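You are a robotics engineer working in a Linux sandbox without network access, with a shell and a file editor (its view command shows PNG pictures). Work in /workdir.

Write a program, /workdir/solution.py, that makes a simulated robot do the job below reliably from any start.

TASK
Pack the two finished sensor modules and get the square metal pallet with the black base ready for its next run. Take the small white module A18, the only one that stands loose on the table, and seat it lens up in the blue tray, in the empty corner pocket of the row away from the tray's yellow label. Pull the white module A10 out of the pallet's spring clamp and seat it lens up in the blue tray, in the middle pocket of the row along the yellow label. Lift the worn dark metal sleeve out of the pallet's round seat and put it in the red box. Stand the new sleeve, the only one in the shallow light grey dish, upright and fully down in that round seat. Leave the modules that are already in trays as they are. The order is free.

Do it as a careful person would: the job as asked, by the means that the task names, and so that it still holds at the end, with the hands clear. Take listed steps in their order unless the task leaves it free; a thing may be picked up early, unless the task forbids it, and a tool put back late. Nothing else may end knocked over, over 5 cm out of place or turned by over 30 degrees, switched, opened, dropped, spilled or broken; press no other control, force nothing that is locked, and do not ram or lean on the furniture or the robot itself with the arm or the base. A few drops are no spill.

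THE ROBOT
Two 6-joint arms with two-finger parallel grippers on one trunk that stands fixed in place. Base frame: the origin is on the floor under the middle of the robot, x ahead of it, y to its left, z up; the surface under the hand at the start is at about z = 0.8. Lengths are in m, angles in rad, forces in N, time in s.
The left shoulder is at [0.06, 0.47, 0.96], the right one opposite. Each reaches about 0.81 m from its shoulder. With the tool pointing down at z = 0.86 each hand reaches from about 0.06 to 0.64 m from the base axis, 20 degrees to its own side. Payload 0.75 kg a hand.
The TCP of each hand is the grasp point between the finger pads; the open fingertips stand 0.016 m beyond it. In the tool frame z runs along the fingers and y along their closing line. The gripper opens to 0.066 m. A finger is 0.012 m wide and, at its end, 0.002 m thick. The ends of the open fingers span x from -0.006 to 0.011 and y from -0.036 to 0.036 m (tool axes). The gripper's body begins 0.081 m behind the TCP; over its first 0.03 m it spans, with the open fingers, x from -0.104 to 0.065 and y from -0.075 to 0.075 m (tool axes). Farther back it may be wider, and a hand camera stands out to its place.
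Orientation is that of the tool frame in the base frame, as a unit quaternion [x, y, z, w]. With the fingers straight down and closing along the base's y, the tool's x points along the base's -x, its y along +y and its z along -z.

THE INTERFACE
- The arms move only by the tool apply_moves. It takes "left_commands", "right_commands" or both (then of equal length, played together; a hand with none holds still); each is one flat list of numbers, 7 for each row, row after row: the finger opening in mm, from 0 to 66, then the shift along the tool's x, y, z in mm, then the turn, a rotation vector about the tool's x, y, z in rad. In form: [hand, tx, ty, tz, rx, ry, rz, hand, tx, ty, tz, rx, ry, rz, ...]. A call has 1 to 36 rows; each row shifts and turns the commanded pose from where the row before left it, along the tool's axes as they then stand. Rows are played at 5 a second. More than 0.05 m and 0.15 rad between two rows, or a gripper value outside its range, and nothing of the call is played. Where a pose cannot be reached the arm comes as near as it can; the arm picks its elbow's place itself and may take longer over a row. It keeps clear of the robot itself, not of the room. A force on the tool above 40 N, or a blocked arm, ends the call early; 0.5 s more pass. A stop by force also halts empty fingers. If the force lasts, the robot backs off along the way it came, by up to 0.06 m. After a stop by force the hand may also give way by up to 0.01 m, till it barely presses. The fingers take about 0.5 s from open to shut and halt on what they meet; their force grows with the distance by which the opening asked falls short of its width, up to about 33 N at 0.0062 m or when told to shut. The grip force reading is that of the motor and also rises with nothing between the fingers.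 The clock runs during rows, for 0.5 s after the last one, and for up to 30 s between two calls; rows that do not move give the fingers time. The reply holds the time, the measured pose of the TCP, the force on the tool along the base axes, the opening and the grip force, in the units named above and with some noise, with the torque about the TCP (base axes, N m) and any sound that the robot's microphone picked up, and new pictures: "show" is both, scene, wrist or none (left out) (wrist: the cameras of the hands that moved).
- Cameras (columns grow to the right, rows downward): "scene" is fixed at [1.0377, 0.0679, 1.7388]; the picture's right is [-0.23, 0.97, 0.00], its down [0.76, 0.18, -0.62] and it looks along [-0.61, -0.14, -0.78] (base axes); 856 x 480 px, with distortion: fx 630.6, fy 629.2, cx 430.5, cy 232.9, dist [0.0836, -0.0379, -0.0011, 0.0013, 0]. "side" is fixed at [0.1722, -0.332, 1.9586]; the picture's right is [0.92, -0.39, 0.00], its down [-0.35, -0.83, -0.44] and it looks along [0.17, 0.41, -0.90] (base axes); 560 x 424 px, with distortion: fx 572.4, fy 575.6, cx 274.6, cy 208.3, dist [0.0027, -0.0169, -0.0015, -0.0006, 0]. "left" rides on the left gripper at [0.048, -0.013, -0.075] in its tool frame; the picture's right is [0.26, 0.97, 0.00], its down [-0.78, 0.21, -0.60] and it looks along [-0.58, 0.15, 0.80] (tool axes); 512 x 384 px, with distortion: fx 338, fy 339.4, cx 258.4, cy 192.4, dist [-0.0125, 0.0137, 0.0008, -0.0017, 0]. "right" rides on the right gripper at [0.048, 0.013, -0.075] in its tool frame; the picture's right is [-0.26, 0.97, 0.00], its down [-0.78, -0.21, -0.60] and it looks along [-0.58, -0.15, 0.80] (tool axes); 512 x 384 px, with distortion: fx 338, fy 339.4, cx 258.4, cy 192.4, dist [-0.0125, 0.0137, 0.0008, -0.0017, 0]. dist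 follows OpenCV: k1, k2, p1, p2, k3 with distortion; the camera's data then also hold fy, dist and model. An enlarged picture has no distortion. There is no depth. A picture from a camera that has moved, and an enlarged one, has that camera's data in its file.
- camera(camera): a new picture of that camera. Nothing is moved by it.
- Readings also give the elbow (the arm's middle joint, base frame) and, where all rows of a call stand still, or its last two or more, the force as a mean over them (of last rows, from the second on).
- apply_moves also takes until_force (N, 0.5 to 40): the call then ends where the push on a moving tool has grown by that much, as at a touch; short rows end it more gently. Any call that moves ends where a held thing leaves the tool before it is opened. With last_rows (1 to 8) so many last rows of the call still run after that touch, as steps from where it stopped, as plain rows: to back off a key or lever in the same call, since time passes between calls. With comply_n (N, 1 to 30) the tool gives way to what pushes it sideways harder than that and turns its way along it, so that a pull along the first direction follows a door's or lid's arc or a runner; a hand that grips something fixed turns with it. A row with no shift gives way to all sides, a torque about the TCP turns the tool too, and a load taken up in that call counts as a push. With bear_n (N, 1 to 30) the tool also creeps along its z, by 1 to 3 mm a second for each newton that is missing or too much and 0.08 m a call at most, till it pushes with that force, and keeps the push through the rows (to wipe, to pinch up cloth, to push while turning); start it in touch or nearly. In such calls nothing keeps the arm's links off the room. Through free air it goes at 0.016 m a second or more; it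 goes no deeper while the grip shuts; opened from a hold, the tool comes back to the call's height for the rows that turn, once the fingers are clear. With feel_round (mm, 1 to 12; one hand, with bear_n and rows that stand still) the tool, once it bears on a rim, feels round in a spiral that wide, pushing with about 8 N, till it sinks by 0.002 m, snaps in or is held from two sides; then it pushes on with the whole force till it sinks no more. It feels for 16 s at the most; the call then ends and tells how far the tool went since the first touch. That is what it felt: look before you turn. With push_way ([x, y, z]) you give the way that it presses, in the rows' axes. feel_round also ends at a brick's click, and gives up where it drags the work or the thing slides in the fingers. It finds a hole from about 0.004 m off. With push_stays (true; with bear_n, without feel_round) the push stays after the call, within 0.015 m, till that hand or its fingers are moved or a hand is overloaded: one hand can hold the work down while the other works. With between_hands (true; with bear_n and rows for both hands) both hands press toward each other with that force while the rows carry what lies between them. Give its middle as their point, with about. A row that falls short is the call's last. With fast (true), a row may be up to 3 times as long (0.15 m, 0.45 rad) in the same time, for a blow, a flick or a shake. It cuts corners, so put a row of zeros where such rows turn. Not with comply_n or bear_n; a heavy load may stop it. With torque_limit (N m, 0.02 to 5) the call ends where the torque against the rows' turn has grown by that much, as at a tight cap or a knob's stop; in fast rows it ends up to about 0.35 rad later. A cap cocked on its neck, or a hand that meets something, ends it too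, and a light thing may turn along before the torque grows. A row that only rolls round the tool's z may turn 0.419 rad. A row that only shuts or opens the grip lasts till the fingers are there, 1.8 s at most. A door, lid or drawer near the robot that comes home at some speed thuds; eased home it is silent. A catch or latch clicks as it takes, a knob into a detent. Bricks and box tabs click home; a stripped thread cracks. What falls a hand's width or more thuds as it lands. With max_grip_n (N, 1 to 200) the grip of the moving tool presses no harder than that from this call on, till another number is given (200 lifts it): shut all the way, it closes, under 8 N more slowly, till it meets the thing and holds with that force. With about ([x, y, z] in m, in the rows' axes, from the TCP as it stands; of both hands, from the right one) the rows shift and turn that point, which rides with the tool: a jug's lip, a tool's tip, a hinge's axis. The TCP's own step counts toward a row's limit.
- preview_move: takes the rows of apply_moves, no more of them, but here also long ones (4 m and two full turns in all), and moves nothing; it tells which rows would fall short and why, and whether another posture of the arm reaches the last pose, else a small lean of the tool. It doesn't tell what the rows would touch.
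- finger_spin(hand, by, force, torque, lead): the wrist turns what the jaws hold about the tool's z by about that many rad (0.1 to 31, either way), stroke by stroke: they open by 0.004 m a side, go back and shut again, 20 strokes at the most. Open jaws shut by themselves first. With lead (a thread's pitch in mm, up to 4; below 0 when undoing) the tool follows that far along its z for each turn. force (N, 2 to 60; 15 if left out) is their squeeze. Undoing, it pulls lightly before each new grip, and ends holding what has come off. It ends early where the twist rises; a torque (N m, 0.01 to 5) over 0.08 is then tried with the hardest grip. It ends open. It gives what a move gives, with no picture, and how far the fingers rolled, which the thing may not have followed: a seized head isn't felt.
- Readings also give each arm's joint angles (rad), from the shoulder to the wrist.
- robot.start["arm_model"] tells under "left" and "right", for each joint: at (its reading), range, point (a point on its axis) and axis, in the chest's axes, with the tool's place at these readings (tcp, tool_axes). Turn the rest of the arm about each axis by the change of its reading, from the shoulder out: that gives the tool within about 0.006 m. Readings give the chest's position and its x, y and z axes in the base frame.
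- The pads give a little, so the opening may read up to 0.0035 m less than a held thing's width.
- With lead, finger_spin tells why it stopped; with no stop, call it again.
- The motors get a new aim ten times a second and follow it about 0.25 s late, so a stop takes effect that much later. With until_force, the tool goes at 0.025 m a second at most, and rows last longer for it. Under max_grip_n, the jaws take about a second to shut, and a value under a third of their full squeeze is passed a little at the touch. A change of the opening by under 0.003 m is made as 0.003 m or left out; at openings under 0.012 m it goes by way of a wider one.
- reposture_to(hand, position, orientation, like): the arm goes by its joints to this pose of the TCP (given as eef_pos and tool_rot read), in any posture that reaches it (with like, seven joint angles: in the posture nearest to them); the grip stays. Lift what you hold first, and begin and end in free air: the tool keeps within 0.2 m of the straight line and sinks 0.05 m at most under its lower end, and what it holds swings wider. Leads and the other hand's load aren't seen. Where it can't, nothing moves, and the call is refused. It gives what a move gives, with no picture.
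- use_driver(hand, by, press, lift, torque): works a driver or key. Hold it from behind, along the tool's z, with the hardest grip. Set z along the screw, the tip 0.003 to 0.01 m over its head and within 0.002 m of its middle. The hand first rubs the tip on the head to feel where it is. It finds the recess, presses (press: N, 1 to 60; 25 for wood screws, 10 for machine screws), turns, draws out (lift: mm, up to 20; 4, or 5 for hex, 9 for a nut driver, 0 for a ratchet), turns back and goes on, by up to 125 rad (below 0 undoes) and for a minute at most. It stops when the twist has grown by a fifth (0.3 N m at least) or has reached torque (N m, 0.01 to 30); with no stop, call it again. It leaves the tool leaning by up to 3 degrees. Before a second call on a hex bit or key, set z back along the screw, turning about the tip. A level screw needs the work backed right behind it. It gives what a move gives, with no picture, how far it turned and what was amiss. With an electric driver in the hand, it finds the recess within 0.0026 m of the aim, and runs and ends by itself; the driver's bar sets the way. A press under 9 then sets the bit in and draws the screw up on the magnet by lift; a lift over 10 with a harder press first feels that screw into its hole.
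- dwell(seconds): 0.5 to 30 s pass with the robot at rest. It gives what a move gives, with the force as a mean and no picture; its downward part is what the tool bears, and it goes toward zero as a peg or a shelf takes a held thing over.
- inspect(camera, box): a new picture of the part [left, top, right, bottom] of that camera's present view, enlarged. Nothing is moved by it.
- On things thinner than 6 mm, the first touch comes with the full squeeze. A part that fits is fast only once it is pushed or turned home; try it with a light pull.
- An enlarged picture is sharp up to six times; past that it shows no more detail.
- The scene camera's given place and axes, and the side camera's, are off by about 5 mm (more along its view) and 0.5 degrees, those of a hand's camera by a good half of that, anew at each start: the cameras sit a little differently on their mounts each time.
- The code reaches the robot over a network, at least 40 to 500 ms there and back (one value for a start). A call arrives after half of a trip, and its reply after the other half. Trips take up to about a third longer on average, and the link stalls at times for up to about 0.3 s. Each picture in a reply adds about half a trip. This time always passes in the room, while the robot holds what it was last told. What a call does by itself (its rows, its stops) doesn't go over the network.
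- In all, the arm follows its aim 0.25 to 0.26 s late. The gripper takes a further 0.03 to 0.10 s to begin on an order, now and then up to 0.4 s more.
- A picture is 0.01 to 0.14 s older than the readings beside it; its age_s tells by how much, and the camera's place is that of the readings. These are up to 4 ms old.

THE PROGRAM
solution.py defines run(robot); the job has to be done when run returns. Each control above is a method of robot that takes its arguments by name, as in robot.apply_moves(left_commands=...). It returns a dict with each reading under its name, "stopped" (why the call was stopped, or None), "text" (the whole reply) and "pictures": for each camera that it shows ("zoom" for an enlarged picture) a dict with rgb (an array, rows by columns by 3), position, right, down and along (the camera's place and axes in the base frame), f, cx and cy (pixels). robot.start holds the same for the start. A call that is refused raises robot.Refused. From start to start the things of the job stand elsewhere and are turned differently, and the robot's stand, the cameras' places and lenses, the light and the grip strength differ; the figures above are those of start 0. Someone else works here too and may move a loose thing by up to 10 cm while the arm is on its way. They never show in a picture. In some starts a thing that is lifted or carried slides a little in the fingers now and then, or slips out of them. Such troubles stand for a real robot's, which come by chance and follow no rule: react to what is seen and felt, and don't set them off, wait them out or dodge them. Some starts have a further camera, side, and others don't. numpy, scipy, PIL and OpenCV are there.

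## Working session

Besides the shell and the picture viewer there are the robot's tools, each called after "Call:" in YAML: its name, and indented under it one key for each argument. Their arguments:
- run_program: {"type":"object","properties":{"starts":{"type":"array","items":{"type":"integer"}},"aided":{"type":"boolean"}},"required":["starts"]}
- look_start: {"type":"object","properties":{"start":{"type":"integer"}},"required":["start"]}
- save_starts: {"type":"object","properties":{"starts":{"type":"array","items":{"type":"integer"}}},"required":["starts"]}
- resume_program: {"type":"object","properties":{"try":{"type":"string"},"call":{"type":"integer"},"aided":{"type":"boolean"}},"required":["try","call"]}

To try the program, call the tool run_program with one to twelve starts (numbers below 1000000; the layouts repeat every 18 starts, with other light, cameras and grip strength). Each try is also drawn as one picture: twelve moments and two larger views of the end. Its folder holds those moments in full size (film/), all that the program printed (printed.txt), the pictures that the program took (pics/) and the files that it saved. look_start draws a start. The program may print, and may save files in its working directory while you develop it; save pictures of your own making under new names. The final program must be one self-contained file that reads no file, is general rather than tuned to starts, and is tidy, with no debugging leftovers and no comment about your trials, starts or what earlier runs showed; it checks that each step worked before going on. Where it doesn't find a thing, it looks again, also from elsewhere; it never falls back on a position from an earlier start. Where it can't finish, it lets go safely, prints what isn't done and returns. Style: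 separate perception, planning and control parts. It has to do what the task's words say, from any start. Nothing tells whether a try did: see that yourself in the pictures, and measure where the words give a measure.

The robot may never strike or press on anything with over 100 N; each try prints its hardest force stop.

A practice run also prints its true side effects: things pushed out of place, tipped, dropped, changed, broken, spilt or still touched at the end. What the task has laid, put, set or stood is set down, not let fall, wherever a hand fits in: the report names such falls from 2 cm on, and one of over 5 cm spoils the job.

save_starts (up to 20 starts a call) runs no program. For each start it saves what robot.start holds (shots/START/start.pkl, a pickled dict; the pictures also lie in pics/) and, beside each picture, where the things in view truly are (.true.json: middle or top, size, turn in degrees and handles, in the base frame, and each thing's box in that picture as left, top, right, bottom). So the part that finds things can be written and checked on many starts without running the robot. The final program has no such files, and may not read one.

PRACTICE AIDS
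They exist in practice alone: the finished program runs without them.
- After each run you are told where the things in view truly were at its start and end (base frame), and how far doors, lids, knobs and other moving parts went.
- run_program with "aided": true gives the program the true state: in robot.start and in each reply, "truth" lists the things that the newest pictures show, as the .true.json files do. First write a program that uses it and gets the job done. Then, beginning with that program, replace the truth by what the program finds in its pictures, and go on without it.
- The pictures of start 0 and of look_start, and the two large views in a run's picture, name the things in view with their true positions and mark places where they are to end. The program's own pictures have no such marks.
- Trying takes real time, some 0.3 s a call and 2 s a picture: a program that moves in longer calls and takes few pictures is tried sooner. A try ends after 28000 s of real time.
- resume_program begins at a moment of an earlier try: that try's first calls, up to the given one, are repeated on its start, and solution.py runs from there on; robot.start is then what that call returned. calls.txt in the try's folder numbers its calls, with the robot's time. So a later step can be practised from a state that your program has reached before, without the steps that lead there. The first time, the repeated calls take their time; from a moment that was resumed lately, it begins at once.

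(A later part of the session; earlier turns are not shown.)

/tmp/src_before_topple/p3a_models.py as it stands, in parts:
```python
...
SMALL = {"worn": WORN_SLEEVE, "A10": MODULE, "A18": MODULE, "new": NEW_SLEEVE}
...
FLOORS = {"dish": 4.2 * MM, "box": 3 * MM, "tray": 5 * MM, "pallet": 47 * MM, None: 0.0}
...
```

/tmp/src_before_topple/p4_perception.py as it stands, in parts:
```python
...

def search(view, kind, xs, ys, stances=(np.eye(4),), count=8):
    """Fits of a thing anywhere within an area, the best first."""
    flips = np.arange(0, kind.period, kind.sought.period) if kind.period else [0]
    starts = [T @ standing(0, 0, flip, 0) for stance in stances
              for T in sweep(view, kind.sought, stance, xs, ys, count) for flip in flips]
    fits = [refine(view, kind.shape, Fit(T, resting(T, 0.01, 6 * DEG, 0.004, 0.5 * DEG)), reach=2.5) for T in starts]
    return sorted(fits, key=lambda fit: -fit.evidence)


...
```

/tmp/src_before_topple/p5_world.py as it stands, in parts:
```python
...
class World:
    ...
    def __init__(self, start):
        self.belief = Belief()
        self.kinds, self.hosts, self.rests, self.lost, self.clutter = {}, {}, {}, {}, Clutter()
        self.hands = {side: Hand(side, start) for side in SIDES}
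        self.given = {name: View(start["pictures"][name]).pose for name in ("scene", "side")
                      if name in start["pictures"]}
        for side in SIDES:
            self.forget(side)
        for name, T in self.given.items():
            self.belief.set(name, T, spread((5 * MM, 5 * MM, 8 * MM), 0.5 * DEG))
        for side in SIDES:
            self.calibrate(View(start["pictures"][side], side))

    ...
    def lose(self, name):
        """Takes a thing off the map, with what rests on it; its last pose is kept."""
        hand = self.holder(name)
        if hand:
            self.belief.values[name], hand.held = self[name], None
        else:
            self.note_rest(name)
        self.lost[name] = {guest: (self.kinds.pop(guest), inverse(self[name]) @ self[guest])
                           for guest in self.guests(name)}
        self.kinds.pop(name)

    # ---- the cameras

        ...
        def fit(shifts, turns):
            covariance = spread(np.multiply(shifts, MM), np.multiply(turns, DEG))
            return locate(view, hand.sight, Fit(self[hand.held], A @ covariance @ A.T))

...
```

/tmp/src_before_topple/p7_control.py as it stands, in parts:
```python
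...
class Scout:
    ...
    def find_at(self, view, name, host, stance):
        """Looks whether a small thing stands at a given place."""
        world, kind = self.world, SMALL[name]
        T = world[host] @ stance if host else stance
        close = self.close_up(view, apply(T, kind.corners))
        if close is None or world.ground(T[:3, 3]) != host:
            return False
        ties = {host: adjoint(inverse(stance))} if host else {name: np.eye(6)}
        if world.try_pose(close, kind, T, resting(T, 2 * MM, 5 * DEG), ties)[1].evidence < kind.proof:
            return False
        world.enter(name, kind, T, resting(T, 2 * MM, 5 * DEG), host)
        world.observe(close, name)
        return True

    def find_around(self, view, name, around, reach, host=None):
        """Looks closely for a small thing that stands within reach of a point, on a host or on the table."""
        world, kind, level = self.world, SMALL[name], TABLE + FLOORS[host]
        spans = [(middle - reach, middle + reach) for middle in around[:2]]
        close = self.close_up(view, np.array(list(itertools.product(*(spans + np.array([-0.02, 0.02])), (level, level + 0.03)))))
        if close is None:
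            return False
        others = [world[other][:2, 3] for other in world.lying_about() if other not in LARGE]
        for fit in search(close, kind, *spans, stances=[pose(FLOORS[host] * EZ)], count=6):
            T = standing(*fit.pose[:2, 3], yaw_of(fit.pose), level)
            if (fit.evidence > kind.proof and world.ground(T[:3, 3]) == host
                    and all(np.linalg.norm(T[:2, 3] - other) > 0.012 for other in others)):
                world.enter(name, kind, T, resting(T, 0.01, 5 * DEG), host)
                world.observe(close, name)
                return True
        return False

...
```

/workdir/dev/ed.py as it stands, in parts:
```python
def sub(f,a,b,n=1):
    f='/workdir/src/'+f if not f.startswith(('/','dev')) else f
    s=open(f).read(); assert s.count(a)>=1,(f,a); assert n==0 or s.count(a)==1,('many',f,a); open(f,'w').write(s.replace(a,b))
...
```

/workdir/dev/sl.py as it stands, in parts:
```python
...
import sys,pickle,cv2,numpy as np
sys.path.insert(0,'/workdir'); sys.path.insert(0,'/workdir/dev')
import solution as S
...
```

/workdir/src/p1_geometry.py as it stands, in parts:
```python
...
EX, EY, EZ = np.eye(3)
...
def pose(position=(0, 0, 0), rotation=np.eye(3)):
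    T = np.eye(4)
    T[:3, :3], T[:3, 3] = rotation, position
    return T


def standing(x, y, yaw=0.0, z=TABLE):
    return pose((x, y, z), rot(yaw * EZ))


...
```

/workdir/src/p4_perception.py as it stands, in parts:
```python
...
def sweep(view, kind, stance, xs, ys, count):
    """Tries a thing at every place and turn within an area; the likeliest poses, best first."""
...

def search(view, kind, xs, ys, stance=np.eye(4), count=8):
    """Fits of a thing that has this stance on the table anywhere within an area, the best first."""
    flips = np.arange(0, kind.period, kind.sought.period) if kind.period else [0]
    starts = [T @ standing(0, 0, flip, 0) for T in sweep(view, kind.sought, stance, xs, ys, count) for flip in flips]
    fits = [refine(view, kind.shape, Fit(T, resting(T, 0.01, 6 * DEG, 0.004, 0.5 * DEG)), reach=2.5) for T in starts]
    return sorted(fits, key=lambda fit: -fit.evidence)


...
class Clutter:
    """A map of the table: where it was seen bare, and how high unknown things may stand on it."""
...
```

```bash
cd /workdir && cat src/p8_job.py; cat dev/hooks.py
```

```text
# ======================================================================== the job

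class Job:
    STEPS = {"worn": "the worn sleeve in the red box", "A10": "module A10 in its pocket",
             "A18": "module A18 in its pocket", "new": "the new sleeve in the round seat"}
    ATTEMPTS = 20
    LOOKOUTS = np.array(list(itertools.product((0.4, 0.6), (-0.3, -0.1, 0.1, 0.3), [TABLE])))

    def __init__(self, robot):
        self.world = World(robot.start)
        self.planner, self.scout = Planner(self.world), Scout(robot, self.world)
        self.arms = {side: Arm(robot, self.world, side) for side in SIDES}
        self.filled, self.done, self.setbacks = {}, set(), 0

    def rest_joints(self, side):
        inward = -25 * DEG if side == "left" else 25 * DEG
        return joints_for(side, standing(*SHOULDER[side][:2], inward, 0) @ standing(0.22, 0, inward, 1.1)
                          @ pose(rotation=POINTING_DOWN))

    def draw_back(self, side):
        start, rest = self.world.hands[side].joints, self.rest_joints(side)
        self.arms[side].travel([start, np.r_[start[0], rest[1:5], start[5]], rest], show=False)

    def go(self, side, joints, show=True):
        return self.arms[side].travel(self.planner.route(side, joints), show)

    def park(self, side):
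        if np.abs(self.world.hands[side].joints - self.rest_joints(side)).max() > 0.1:
            self.go(side, self.rest_joints(side), show=False)

    def vantages(self, points=()):
        """Views of the bench: from the cameras as they stand with the free hands parked, then from over the points."""
        world = self.world
        free = [side for side, hand in world.hands.items() if not hand.held]
        for side in free:
            self.park(side)
        for camera in (*world.given, *SIDES):
            yield self.scout.look(camera)
        for point in points:
            for side in sorted(SIDES, key=lambda side: (side not in free, np.linalg.norm(point - SHOULDER[side]))):
                try:
                    self.park(SIDES[side == "left"])
                    view = self.go(side, self.planner.viewpoint(side, point, 0.25))
                except Trouble:
                    continue
                yield view
                break

    def survey(self):
        """Maps the bench from afar."""
        world, scout = self.world, self.scout
        for side in SIDES:
            self.draw_back(side)
        views = []
        for view in self.vantages():
            if view.camera in SIDES:
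                world.calibrate(view)
            scout.study(view)
            for name in (*LARGE, "new", "A18"):
                if name not in world:
                    scout.find(view, name)
            if "tray" in world and len(self.filled) < len(POCKETS):
                self.filled = {**scout.find_in_pockets(view), **self.filled}
            if "pallet" in world and "A10" not in world:
                self.load_pallet()
            views.append(view)
        for view in views:
            world.aim(view)
            world.clutter.add(view, world.hulls())

    def load_pallet(self):
        for name, stance in (("A10", CLAMP), ("worn", SEAT)):
            self.world.enter(name, SMALL[name], self.world["pallet"] @ stance, resting(stance, 1.5 * MM, 2 * DEG), "pallet")

    def seek(self, name):
        """Looks for a thing that is not on the map, from one place after another."""
        world = self.world
        points = list(world.clutter.least_seen(self.LOOKOUTS))
        if name in world.lost:
            points.insert(0, np.append(world[name][:2, 3], TABLE))
        for view in self.vantages(points):
            self.scout.study(view)
            if self.scout.find(view, name):
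                return
        raise Impasse(f"{name} cannot be found")

    def require(self, *names):
        for name in names:
            if name not in self.world:
                self.seek(name)
                if name == "pallet" and "A10" not in self.world.hosts:
                    self.load_pallet()

    def empty_corner(self):
        """The corner pocket of the row away from the label that had no module in it."""
        views = self.vantages([self.world["tray"][:3, 3]])
        while not any(corner in self.filled for corner in ((1, -1), (1, 1))):
            view = next(views, None)
            if view is None:
                raise Impasse("the tray's corner pockets cannot be seen")
            self.filled = {**self.scout.find_in_pockets(view), **self.filled}
        return min(((1, -1), (1, 1)), key=lambda corner: self.filled.get(corner, 0.5))

    def check(self, view, name, share=0.0):
        """Learns from the hand's view, which has to show a thing if that share of it should be in sight."""
        world = self.world
        if world.hosts[name]:
            self.check(view, world.hosts[name], share=0.3)
        world.unsettle(name, 0.25 * MM, 0.25 * MM / world.kinds[name].radius)
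        if world.in_sight(view, name) < share:
            world.observe(view, name, least=World.CLEAR)
        elif not (world.observe(view, name) or world.observe_widely(view, name)):
            world.distrust(view.camera)
            raise Lost(name)

    def take_bearings(self, side, name, grasp):
        """Shows the hand's camera the large things near a thing, till the arm's error is known well there."""
        world = self.world
        nearest = sorted((other for other in ("pallet", "tray", "box", "dish") if other in world),
                         key=lambda other: np.linalg.norm(world[other][:3, 3] - world[name][:3, 3]))
        for other in nearest[:2]:
            if world.doubt(side, world.joints_for(side, world[name] @ grasp.pose), name) > 7 * MM:
                with contextlib.suppress(Trouble):
                    self.scout.study(self.go(side, self.planner.viewpoint(side, world[other][:3, 3], 0.25)))

    def check_held(self, view, in_touch=False):
        hand = self.world.hands[view.camera]
        if hand.opening < 4 * MM:
            raise Lost(hand.held)
        self.world.observe_held(view, margin=0.12 if in_touch else 0.035)

    def steer(self, side, wanted, point, check, slop):
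        """Moves the tool to a pose that the pictures keep correcting, till a point of it is near enough.

        Where a small correction does not overcome the joints' friction, the tool comes down anew.
        """
        world, run_up = self.world, []
        for attempt in range(7):
            check(self.arms[side].glide(*run_up, wanted()))
            miss = apply(world.tool(side), point) - apply(wanted(), point)
            if np.linalg.norm(miss / slop) < 1 + 0.25 * max(attempt - 1, 0):
                return miss
            run_up = [shifted(wanted(), 0.01 * EZ)] if miss[2] < -2 * MM or attempt % 3 == 2 else []
        raise Trouble(f"the {side} hand does not settle")

    def pick(self, name, grasp, lift=Planner.LIFT):
        world, side = self.world, grasp.side
        arm, hand = self.arms[side], world.hands[side]
        self.planner.intend(side, world[name] @ grasp.pose)
        self.park(SIDES[side == "left"])
        arm.grip(grasp.width + Planner.SPREAD)
        if not world.hosts[name]:
            self.take_bearings(side, name, grasp)

        def wanted(back):
            return lambda: backed(world[name] @ grasp.pose, back)

        def check(view):
            self.check(view, name)

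        view = self.go(side, self.planner.standoff(side, wanted(0.085)() @ pose(6 * MM * EX)))
        self.scout.study(view, but=world.hosts[name])
        self.check(view, name, share=0.5)
        self.steer(side, wanted(Planner.BACK), TIP, check, 3 * MM)
        self.steer(side, wanted(0.018), TIP, check, 2 * MM)
        self.steer(side, wanted(0), TIP, check, 1.4 * MM)
        view = arm.grip(0, show=True)
        if not 4 * MM < hand.opening < grasp.width + 2.5 * MM:
            raise Trouble(f"the fingers did not close on {name}")
        world.unsettle(name, *((2 * MM, 25 * DEG) if grasp.roughness else (1.2 * MM, 12 * DEG)))
        if not world.observe(view, name):
            raise Trouble(f"{name} does not sit between the fingers as planned")
        world.take_hold(view, name)
        self.check_held(arm.glide(shifted(world.tool(side), lift * EZ), pace=6 * MM, free=False))

    def put(self, side, place, straight=False):
        world, arm, hand = self.world, self.arms[side], self.world.hands[side]
        name = hand.held

        def wanted(shift):
            return lambda: shifted(place.pose(world), shift) @ inverse(hand.hold)

        def offset():
            return world[name][:3, 3] - place.pose(world)[:3, 3]

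        def check(view, in_touch=False):
            self.check_held(view, in_touch)
            if place.host:
                self.check(view, place.host, share=0.3)
            else:
                self.scout.study(view)

        self.planner.intend(side, wanted(0 * EZ)())
        if not straight:
            view = self.go(side, self.planner.standoff(side, wanted((Planner.LIFT + 0.005) * EZ)()))
            self.scout.study(view, but=place.host)
            check(view)
        aim = Aim(place.leeway, place.pose(world)[:3, 3] - apply(wanted(0 * EZ)(), hand.mount[:3, 3]))
        for _ in range(4):
            lateral = aim.best()
            self.steer(side, wanted((place.rim + 0.012) * EZ), hand.hold[:3, 3], check, 2.5 * MM)
            self.steer(side, wanted(lateral + (place.rim + 0.0025) * EZ), hand.hold[:3, 3],
                       functools.partial(check, in_touch=True), np.array([0.45 * place.leeway] * 2 + [2 * MM]))
            for depth in (0.5 * MM, 2.5 * MM):
                if offset()[2] > MM:
                    check(arm.glide(wanted(lateral - depth * EZ)(), pace=3 * MM, free=False), in_touch=True)
            if offset()[2] < 2.2 * MM:
                break
            aim.failed(offset())
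        else:
            raise Trouble(f"{name} does not go down into its place")
        world.let_go(arm.grip(hand.opening + 9 * MM, show=True), place.host, place.pose(world)[2, 3])
        self.check(arm.glide(backed(world.tool(side), Planner.BACK)), name)

    def recover(self):
        """Opens empty fingers and takes the hands up from the things."""
        world = self.world
        for side, hand in world.hands.items():
            arm, tool = self.arms[side], world.tool(side)
            if hand.held and hand.opening < 4 * MM:
                world.lose(hand.held)
            with contextlib.suppress(Trouble):
                if not hand.held and arm.opening == 0:
                    arm.grip(hand.opening + 9 * MM)
                if tool[2, 3] < TABLE + 0.1:
                    arm.glide(shifted(tool, 0.04 * EZ) if hand.held else backed(tool, 0.05), show=False)

    def goal(self, name):
        self.require("pallet", *{"worn": ["box"], "new": ["dish"]}.get(name, ["tray"]))
        if name == "worn":
            return Tub("box")
        if name == "new":
            if self.world.hosts["worn"] == "pallet":
                raise Impasse("the round seat is not free")
            return Place("pallet", SEAT, 4.2 * MM, 1.3 * MM)
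        return Place("tray", POCKETS[(-1, 0) if name == "A10" else self.empty_corner()], 4 * MM, 1.5 * MM)

    def haul(self, name):
        """Draws a module that stands out of reach of every grasp a little way along, just off the table."""
        world = self.world
        plan = SMALL[name] is MODULE and not world.holder(name) and not world.hosts[name] and self.planner.haul(name)
        if not plan:
            raise Impasse(f"there is no way to bring {name} to its place")
        pinch, end = plan
        self.pick(name, pinch, lift=0.01)
        T = end @ world.hands[pinch.side].hold
        self.put(pinch.side, Place(None, standing(*T[:2, 3], yaw_of(T))), straight=True)

    def advance(self, name, goal):
        """Takes a thing up, or puts it down at its goal or on the way there."""
        plan = self.planner.carriage(name, goal)
        if plan is None:
            self.haul(name)
        elif self.world.holder(name):
            self.put(plan[0].side, plan[1])
        else:
            self.pick(name, plan[0])

    def attempt(self, step, *arguments):
        """Does a step, and makes ready for another if it goes wrong; whether there is any use in going on."""
        try:
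            step(*arguments)
        except Trouble as trouble:
            print(trouble)
            self.setbacks += 1
            self.planner.failed()
            if isinstance(trouble, Lost):
                self.world.lose(trouble.name)
            self.recover()
            return not isinstance(trouble, Impasse)
        return True

    def work_on(self, name):
        goal = self.goal(name)
        self.require(*(other for other in LARGE if other in self.world.lost), name)
        if not self.world.holder(name) and goal.holds(self.world, name):
            self.done.add(name)
        else:
            self.advance(name, goal)

    def set_down(self, side):
        self.put(side, self.planner.refuge(side))

    def reorient(self):
        """Forgets what was learned about the free arms, and checks the map against the view from afar."""
        world = self.world
        view = next(self.vantages())
        for side, hand in world.hands.items():
            if not hand.held:
                world.forget(side)
        for name in ("tray", "box", "dish"):
            if name in world and self.scout.misses(view, name, share=0.4):
                world.lose(name)

    def achieve(self, name):
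        """Works on a thing till it is at its goal; failing that, leaves it standing somewhere safe."""
        before = self.setbacks
        for _ in range(self.ATTEMPTS):
            if self.setbacks >= before + 3:
                self.attempt(self.reorient)
                before = self.setbacks
            if name in self.done or not self.attempt(self.work_on, name):
                break
        for side, hand in 3 * list(self.world.hands.items()):
            if hand.held:
                self.attempt(self.set_down, side)

    def review(self):
        """Looks once more, with the hands out of the way, whether the things are still where they were put."""
        view = next(self.vantages())
        self.scout.study(view)
        for name in sorted(self.done):
            if self.scout.misses(view, name, share=0.8):
                self.done.remove(name)
                raise Lost(name)

    def run(self):
        self.attempt(self.survey)
        for _ in range(2):
            if len(self.done) < len(self.STEPS):
                for name in self.STEPS:
                    self.achieve(name)
                self.attempt(self.review)
        for side in SIDES:
            self.attempt(self.park, side)
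        for name, step in self.STEPS.items():
            if name not in self.done:
                print("Not done:", step)


def run(robot):
    Job(robot).run()


# ---------------------------------------------------------------- dev hooks
import pickle as _pk, traceback as _tb, time as _time, os as _os
np.set_printoptions(precision=1, suppress=True, linewidth=200)
_LOG, _REC, _N, _OBS, _STAT = [], [], [0], [], []
_DRAW = _os.environ.get("DRAW")


def _log(*a):
    _LOG.append(f"[{_N[0]}] " + " ".join(str(x) for x in a))


def _d(A, B):
    d = difference(A, B)
    return np.r_[d[:3] * 1000, d[3:] / DEG]


class _Robot:
    def __init__(s, r):
        s.r, s.start, s.Refused = r, r.start, r.Refused
        _REC.append(("start", {}, s._slim(r.start)))

    def _slim(s, rep):
        rep = dict(rep)
        rep["pictures"] = {k: dict(c, rgb=cv2.imencode(".png", np.asarray(c["rgb"]))[1]) if not _DRAW else None for k, c in rep.get("pictures", {}).items()}
        return rep

    def __getattr__(s, name):
        def call(**kw):
            _N[0] += 1
            rep = getattr(s.r, name)(**kw)
            _REC.append((name, kw, s._slim(rep)))
            _watch(rep)
            extra = [l for l in rep["text"].split("\n") if l and not l.startswith(("time", "left", "right", "chest"))]
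            if name == "apply_moves" and extra: _log("TEXT", extra)
            if name == "apply_moves":
                side = "left" if "left_commands" in kw else "right"
                _log("move", side[0], "t=%.0f" % rep["time"], "rows", len(kw[side + "_commands"]) // 7, "open %.1f" % (rep[side + "_opening"] * 1000), "F", np.array(rep[side + "_wrist_force"]))
            return rep
        return call


def _overlay(view, shape, T, tag):
    if not _DRAW: return
    im = cv2.resize(view.rgb[..., ::-1].copy(), None, fx=2, fy=2, interpolation=cv2.INTER_CUBIC)
    o = Outline(view, shape, T)
    if len(o):
        for p, k in zip(o.pixels, o.matches(1.0)[1]):
            cv2.circle(im, tuple(np.round(((p + .5) * 2 - .5) * 8).astype(int)), 8, (0, 255, 0) if k > 0.4 else (0, 0, 255), -1, cv2.LINE_AA, 3)
    cv2.imwrite(f"{_DRAW}/{_N[0]:03d}_{tag}.jpg", im)


def _wrap(cls, name):
    def deco(f):
        old = getattr(cls, name)
        setattr(cls, name, lambda *a, **k: f(old, *a, **k))
    return deco


@_wrap(World, "observe")
def _(old, w, view, name, **k):
    rel = inverse(view.pose) @ w[name]
    seen = old(w, view, name, **k)
    fit = _FITS[-1]
    if fit.count and not isinstance(name, tuple):
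        _OBS.append((_N[0], name, view.camera, view.pose.copy(), inverse(view.pose) @ w[name], fit.score if seen else -1, [s.planes.astype(np.float32) for s in view.screens]))
    if fit.count:
        _log("  obs", view.camera[:2], name, "sc %.2f n %d sh %.2f" % (fit.score, fit.count, fit.share), "sd %.1f chi %.0f" % _STAT[-1], "inn", _d(rel, inverse(view.pose) @ w[name]), "" if seen else "UNSEEN")
        _overlay(view, w.kinds[name].shape, w[name], str(name))
    return seen


@_wrap(World, "doubt")
def _(old, w, side, q, name):
    r = old(w, side, q, name)
    _log("  doubt", side, name, "%.1f" % (r * 1000))
    return r


@_wrap(World, "take_hold")
def _(old, w, view, name):
    old(w, view, name)
    h = w.hands[view.camera]
    _log("HOLD", name, "n", len(h.sight.rows), "mid", apply(h.hold, (0, 0, 0.01)) * 1000, "axis", h.hold[:3, 2] / DEG)
    _overlay(view, h.sight, w[name], "hold")


@_wrap(World, "observe_held")
def _(old, w, view, margin):
    h = w.hands[view.camera]
    H = h.hold
    _FITS.clear()
    fit = old(w, view, margin)
    still, slid = _FITS[0], _FITS[-1]
    T = w.tool(h.side) @ H
    _log("  held", h.held, "still %.2f slid %.2f" % (still.evidence, slid.evidence), _d(T, slid.pose), "SLID" if h.hold is not H else "", _truth(h.held))
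    _overlay(view, h.sight, w[h.held], "held")
    return fit


@_wrap(World, "let_go")
def _(old, w, view, *a):
    name = w.hands[view.camera].held
    T = w[name]
    old(w, view, *a)
    _log("  LETGO", name, "settled %.2f askew %.2f" % tuple(f.evidence for f in _FITS[-2:]), _d(T, _FITS[-2].pose), _d(T, _FITS[-1].pose), _truth(name))
    _overlay(view, w.hands[view.camera].sight, w[name], "letgo")


_FITS, _locate = [], locate


def locate(*a):
    _FITS[:] = _FITS[-3:] + [_locate(*a)]
    return _FITS[-1]


_IDX = {"A18": (0, 1), "A10": (2, 3), "worn": (4, 5), "new": (6, 7)}
_LAST = {}


def _truth(name):
    t = _REC[-1][2].get("truth")
    if not t or len(t) < 8 or t[7]["name"] != "round pallet seat": return ""
    a, b = (t[i] for i in _IDX[name])
    return "true %s tilt %s" % (np.round((np.array(a["centre"]) - b.get("top", b.get("centre"))) * 1000).astype(int), a["tilt"])


def _watch(rep):
    t = rep.get("truth")
    if not t or len(t) < 8 or t[7]["name"] != "round pallet seat": return
    for i, n in enumerate(("A18", "pk18", "A10", "pk10", "worn", "box", "new", "seat")):
        p = np.array(t[i].get("centre", t[i].get("top")))
        held = any(rep.get(s + "_gripper_force", 0) > 5 and np.linalg.norm(p - rep[s + "_eef_pos"]) < 0.06 for s in SIDES)
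        if "left_opening" not in rep: held = _LAST.get(n, (0, 0))[1]
        if n in _LAST and not held and np.linalg.norm(p - _LAST[n][0]) > 0.0025:
            _log("TRUTH", n, "was held" if _LAST[n][1] else "moved", np.round(_LAST[n][0] * 1000).astype(int), np.round(p * 1000).astype(int), "tilt", t[i].get("tilt"), "yaw", t[i]["yaw"])
        _LAST[n] = p, held


@_wrap(World, "try_pose")
def _(old, w, view, kind, T, cov, ties=None):
    r = old(w, view, kind, T, cov, ties)
    st = difference(r[0].pose, r[1].pose)
    _STAT[:] = [(1000 * math.sqrt(np.linalg.eigvalsh(r[0].covariance[:3, :3]).max()), st[:5] @ np.linalg.solve(r[0].covariance[:5, :5], st[:5]))]
    if ties is None: _log("  try", view.camera[:2], (T[:2, 3] * 1000), "sc %.2f n %d sh %.2f" % (r[1].score, r[1].count, r[1].share))
    return r


@_wrap(World, "calibrate")
def _(old, w, view):
    m = w.hands[view.camera].mount
    fit = old(w, view)
    _log("  cal", view.camera, "%.2f" % fit.score, _d(m, w.hands[view.camera].mount))
    return fit


@_wrap(Arm, "follow")
def _(old, a, path, *x, **k):
    q0 = a.hand.joints.copy()
    r = old(a, path, *x, **k)
    _log("  bend %.2f dq" % (path[-1][2] - STRAIGHT_ELBOW), np.round((path[-1] - q0) * 1000).astype(int), "miss", (path[-1] - a.hand.joints) * 1000, "mm", (forward(a.side, a.hand.joints) - forward(a.side, path[-1]))[:3, 3] * 1000)
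    return r


@_wrap(Planner, "carriage")
def _(old, p, name, goal):
    _pk.dump((p.world.belief.values, {s: (h.joints, h.opening, h.mount, h.held, h.hold) for s, h in p.world.hands.items()}, list(p.world.kinds), p.world.hosts, p.world.clutter.__dict__), open(f"{_DRAW or '.'}/plan{_N[0]:03d}.pkl", "wb"))
    r = old(p, name, goal)
    if r is None: return _log("PLAN", name, "none")
    g, pl = r
    _log("PLAN", name, g.side, "w %.0f tilt %.0f r %.1f" % (g.width * 1000, math.degrees(math.asin(g.pose[2, 0])), g.roughness), "to", pl.host, pl.pose(p.world)[:3, 3] * 1000, "yaw %.0f" % (yaw_of(pl.pose(p.world)) / DEG))
    return g, pl


@_wrap(Planner, "haul")
def _(old, p, name):
    r = old(p, name)
    if r: _log("PLAN haul", r[0].side, "r %.1f tilt %.0f" % (r[0].roughness, math.degrees(math.asin(r[0].pose[2, 0]))), _d(p.world[name], r[1] @ inverse(r[0].pose)))
    return r


@_wrap(Job, "steer")
def _(old, j, *a, **k):
    n = _N[0]
    r = old(j, *a, **k)
    _log("STEER", _N[0] - n, "miss", r * 1000)
    return r


@_wrap(Job, "put")
def _(old, j, side, place, **k):
    name = j.world.hands[side].held
    r = old(j, side, place, **k)
    _log("PUT", name, _d(place.pose(j.world), j.world[name]), _truth(name), "play", j.arms[side].play.state[6:] * 1000, "err", j.world.belief[side][:6] / DEG, j.world.belief[side][6:] * 1000)
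    return r


@_wrap(Job, "survey")
def _(old, j):
    old(j)
    _log("SURVEY", {n: (*np.round(j.world[n][:2, 3] * 1000).astype(int).tolist(), round(yaw_of(j.world[n]) / DEG)) for n in j.world.kinds}, j.filled)


_search = search


def search(view, kind, *a, **k):
    r = _search(view, kind, *a, **k)
    _log("  search", view.camera, "r%.0f" % (kind.radius * 1000), [("%.2f" % f.evidence, *np.round(f.pose[:2, 3] * 1000).astype(int).tolist()) for f in r[:3]])
    return r


_run, _print = run, print


def print(*a):
    _log("PRINT", *a)
    _print(*a)


def run(robot):
    t0 = _time.process_time()
    try:
        _run(_Robot(robot))
    except BaseException:
        _log(_tb.format_exc())
        _print(_tb.format_exc()[-600:])
    finally:
        _log("cpu %.0f" % (_time.process_time() - t0))
        open(f"{_DRAW}/log.txt" if _DRAW else "log.txt", "w").write("\n".join(_LOG) + "\n")
        if not _DRAW: _pk.dump(_REC, open("rec.pkl", "wb"))
        _pk.dump(_OBS, open(f"{_DRAW}/obs.pkl" if _DRAW else "obs.pkl", "wb"))
```

```bash
cd /workdir && rm -rf /tmp/src_topple && cp -r src /tmp/src_topple && cp /tmp/src_before_topple/p*.py src/ && python3 - <<'E'
import sys; sys.path.insert(0,'/workdir/dev')
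from ed import *
sub('src/p5_world.py', '''        self.kinds, self.hosts, self.rests, self.lost, self.clutter = {}, {}, {}, {}, Clutter()
''','''        self.kinds, self.hosts, self.rests, self.lost = {}, {}, {}, {}
        self.missed, self.clutter = [], Clutter()
''')
sub('src/p5_world.py', '''        self.kinds.pop(name)

    # ---- the cameras''','''        self.missed.append((name, self[name][:2, 3]))
        self.kinds.pop(name)

    def proof(self, name, T):
        """The evidence that a small thing needs to count as found at T; more where it was missed again and again."""
        times = sum(other == name and np.linalg.norm(T[:2, 3] - place) < 0.015 for other, place in self.missed)
        return SMALL[name].proof + 0.08 * max(times - 1, 0)

    # ---- the cameras''')
sub('src/p7_control.py','''ties)[1].evidence < kind.proof:''','''ties)[1].evidence < world.proof(name, T):''')
sub('src/p7_control.py','''if (fit.evidence > kind.proof and world.ground''','''if (fit.evidence > world.proof(name, T) and world.ground''')
sub('src/p4_perception.py','''def search(view, kind, xs, ys, stances=(np.eye(4),), count=8):
    """Fits of a thing anywhere within an area, the best first."""''','''def search(view, kind, xs, ys, stance=np.eye(4), count=8):
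    """Fits of a thing that has this stance on the table anywhere within an area, the best first."""''')
sub('src/p4_perception.py','''    starts = [T @ standing(0, 0, flip, 0) for stance in stances
              for T in sweep(view, kind.sought, stance, xs, ys, count) for flip in flips]''','''    starts = [T @ standing(0, 0, flip, 0) for T in sweep(view, kind.sought, stance, xs, ys, count) for flip in flips]''')
sub('src/p7_control.py','stances=[pose(FLOORS[host] * EZ)]','stance=pose(FLOORS[host] * EZ)')
E
cat dev/ed.py; ./build.sh dev; diff -r src /tmp/src_before_topple; cat dev/sm.sh
```

```text
def sub(f,a,b,n=1):
    f='/workdir/src/'+f if not f.startswith(('/','dev')) else f
    s=open(f).read(); assert s.count(a)>=1,(f,a); assert n==0 or s.count(a)==1,('many',f,a); open(f,'w').write(s.replace(a,b))
def span(f,a,b,new):
    "replace from the start of a up to (not including) b; b None = to the end"
    f='/workdir/src/'+f if not f.startswith(('/','dev')) else f
    s=open(f).read(); i=s.index(a); j=len(s) if b is None else s.index(b,i+1); open(f,'w').write(s[:i]+new+s[j:])
#!/bin/sh
# dev/sm.sh RUN [pattern]: summary of all starts of a run
for d in /workdir/runs/$1_start*; do echo "== ${d##*/} $(tail -1 $d/log.txt)"; grep -E "${2:-TRUTH|SLID|PRINT|TEXT|Error|Trouble}" $d/log.txt | sed -E 's/ +/ /g; s/\[ /[/g; s/ \]/]/g; s/-0\.( |\])/0\1/g; s/\.( |\])/\1/g' | cut -c1-${3:-130} | uniq -f1 | head -${4:-14}; doneTraceback (most recent call last):
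  File "<stdin>", line 3, in <module>
  File "/workdir/dev/ed.py", line 3, in sub
    s=open(f).read(); assert s.count(a)>=1,(f,a); assert n==0 or s.count(a)==1,('many',f,a); open(f,'w').write(s.replace(a,b))
      ~~~~^^^
FileNotFoundError: [Errno 2] No such file or directory: '/workdir/src/src/p5_world.py'
```

```bash
cd /workdir && python3 - <<'E'
import sys; sys.path.insert(0,'/workdir/dev')
from ed import *
sub('p5_world.py', '''        self.kinds, self.hosts, self.rests, self.lost, self.clutter = {}, {}, {}, {}, Clutter()
''','''        self.kinds, self.hosts, self.rests, self.lost = {}, {}, {}, {}
        self.missed, self.clutter = [], Clutter()
''')
sub('p5_world.py', '''        self.kinds.pop(name)

    # ---- the cameras''','''        self.missed.append((name, self[name][:2, 3]))
        self.kinds.pop(name)

    def proof(self, name, T):
        """The evidence that a small thing needs to count as found at T; more where it was missed again and again."""
        times = sum(other == name and np.linalg.norm(T[:2, 3] - place) < 0.015 for other, place in self.missed)
        return SMALL[name].proof + 0.08 * max(times - 1, 0)

    # ---- the cameras''')
sub('p7_control.py','''ties)[1].evidence < kind.proof:''','''ties)[1].evidence < world.proof(name, T):''')
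sub('p7_control.py','''if (fit.evidence > kind.proof and world.ground''','''if (fit.evidence > world.proof(name, T) and world.ground''')
sub('p4_perception.py','''def search(view, kind, xs, ys, stances=(np.eye(4),), count=8):
    """Fits of a thing anywhere within an area, the best first."""''','''def search(view, kind, xs, ys, stance=np.eye(4), count=8):
    """Fits of a thing that has this stance on the table anywhere within an area, the best first."""''')
sub('p4_perception.py','''    starts = [T @ standing(0, 0, flip, 0) for stance in stances
              for T in sweep(view, kind.sought, stance, xs, ys, count) for flip in flips]''','''    starts = [T @ standing(0, 0, flip, 0) for T in sweep(view, kind.sought, stance, xs, ys, count) for flip in flips]''')
sub('p7_control.py','stances=[pose(FLOORS[host] * EZ)]','stance=pose(FLOORS[host] * EZ)')
E
./build.sh dev; diff -r src /tmp/src_before_topple | head -60
```

```text
diff -r src/p4_perception.py /tmp/src_before_topple/p4_perception.py
298,299c298,299
< def search(view, kind, xs, ys, stance=np.eye(4), count=8):
<     """Fits of a thing that has this stance on the table anywhere within an area, the best first."""
---
> def search(view, kind, xs, ys, stances=(np.eye(4),), count=8):
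>     """Fits of a thing anywhere within an area, the best first."""
301c301,302
<     starts = [T @ standing(0, 0, flip, 0) for T in sweep(view, kind.sought, stance, xs, ys, count) for flip in flips]
---
>     starts = [T @ standing(0, 0, flip, 0) for stance in stances
>               for T in sweep(view, kind.sought, stance, xs, ys, count) for flip in flips]
diff -r src/p5_world.py /tmp/src_before_topple/p5_world.py
81,82c81
<         self.kinds, self.hosts, self.rests, self.lost = {}, {}, {}, {}
<         self.missed, self.clutter = [], Clutter()
---
>         self.kinds, self.hosts, self.rests, self.lost, self.clutter = {}, {}, {}, {}, Clutter()
184d182
<         self.missed.append((name, self[name][:2, 3]))
186,190d183
< 
<     def proof(self, name, T):
<         """The evidence that a small thing needs to count as found at T; more where it was missed again and again."""
<         times = sum(other == name and np.linalg.norm(T[:2, 3] - place) < 0.015 for other, place in self.missed)
<         return SMALL[name].proof + 0.08 * max(times - 1, 0)
diff -r src/p7_control.py /tmp/src_before_topple/p7_control.py
194c194
<         if world.try_pose(close, kind, T, resting(T, 2 * MM, 5 * DEG), ties)[1].evidence < world.proof(name, T):
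---
>         if world.try_pose(close, kind, T, resting(T, 2 * MM, 5 * DEG), ties)[1].evidence < kind.proof:
208c208
<         for fit in search(close, kind, *spans, stance=pose(FLOORS[host] * EZ), count=6):
---
>         for fit in search(close, kind, *spans, stances=[pose(FLOORS[host] * EZ)], count=6):
210c210
<             if (fit.evidence > world.proof(name, T) and world.ground(T[:3, 3]) == host
---
>             if (fit.evidence > kind.proof and world.ground(T[:3, 3]) == host
```

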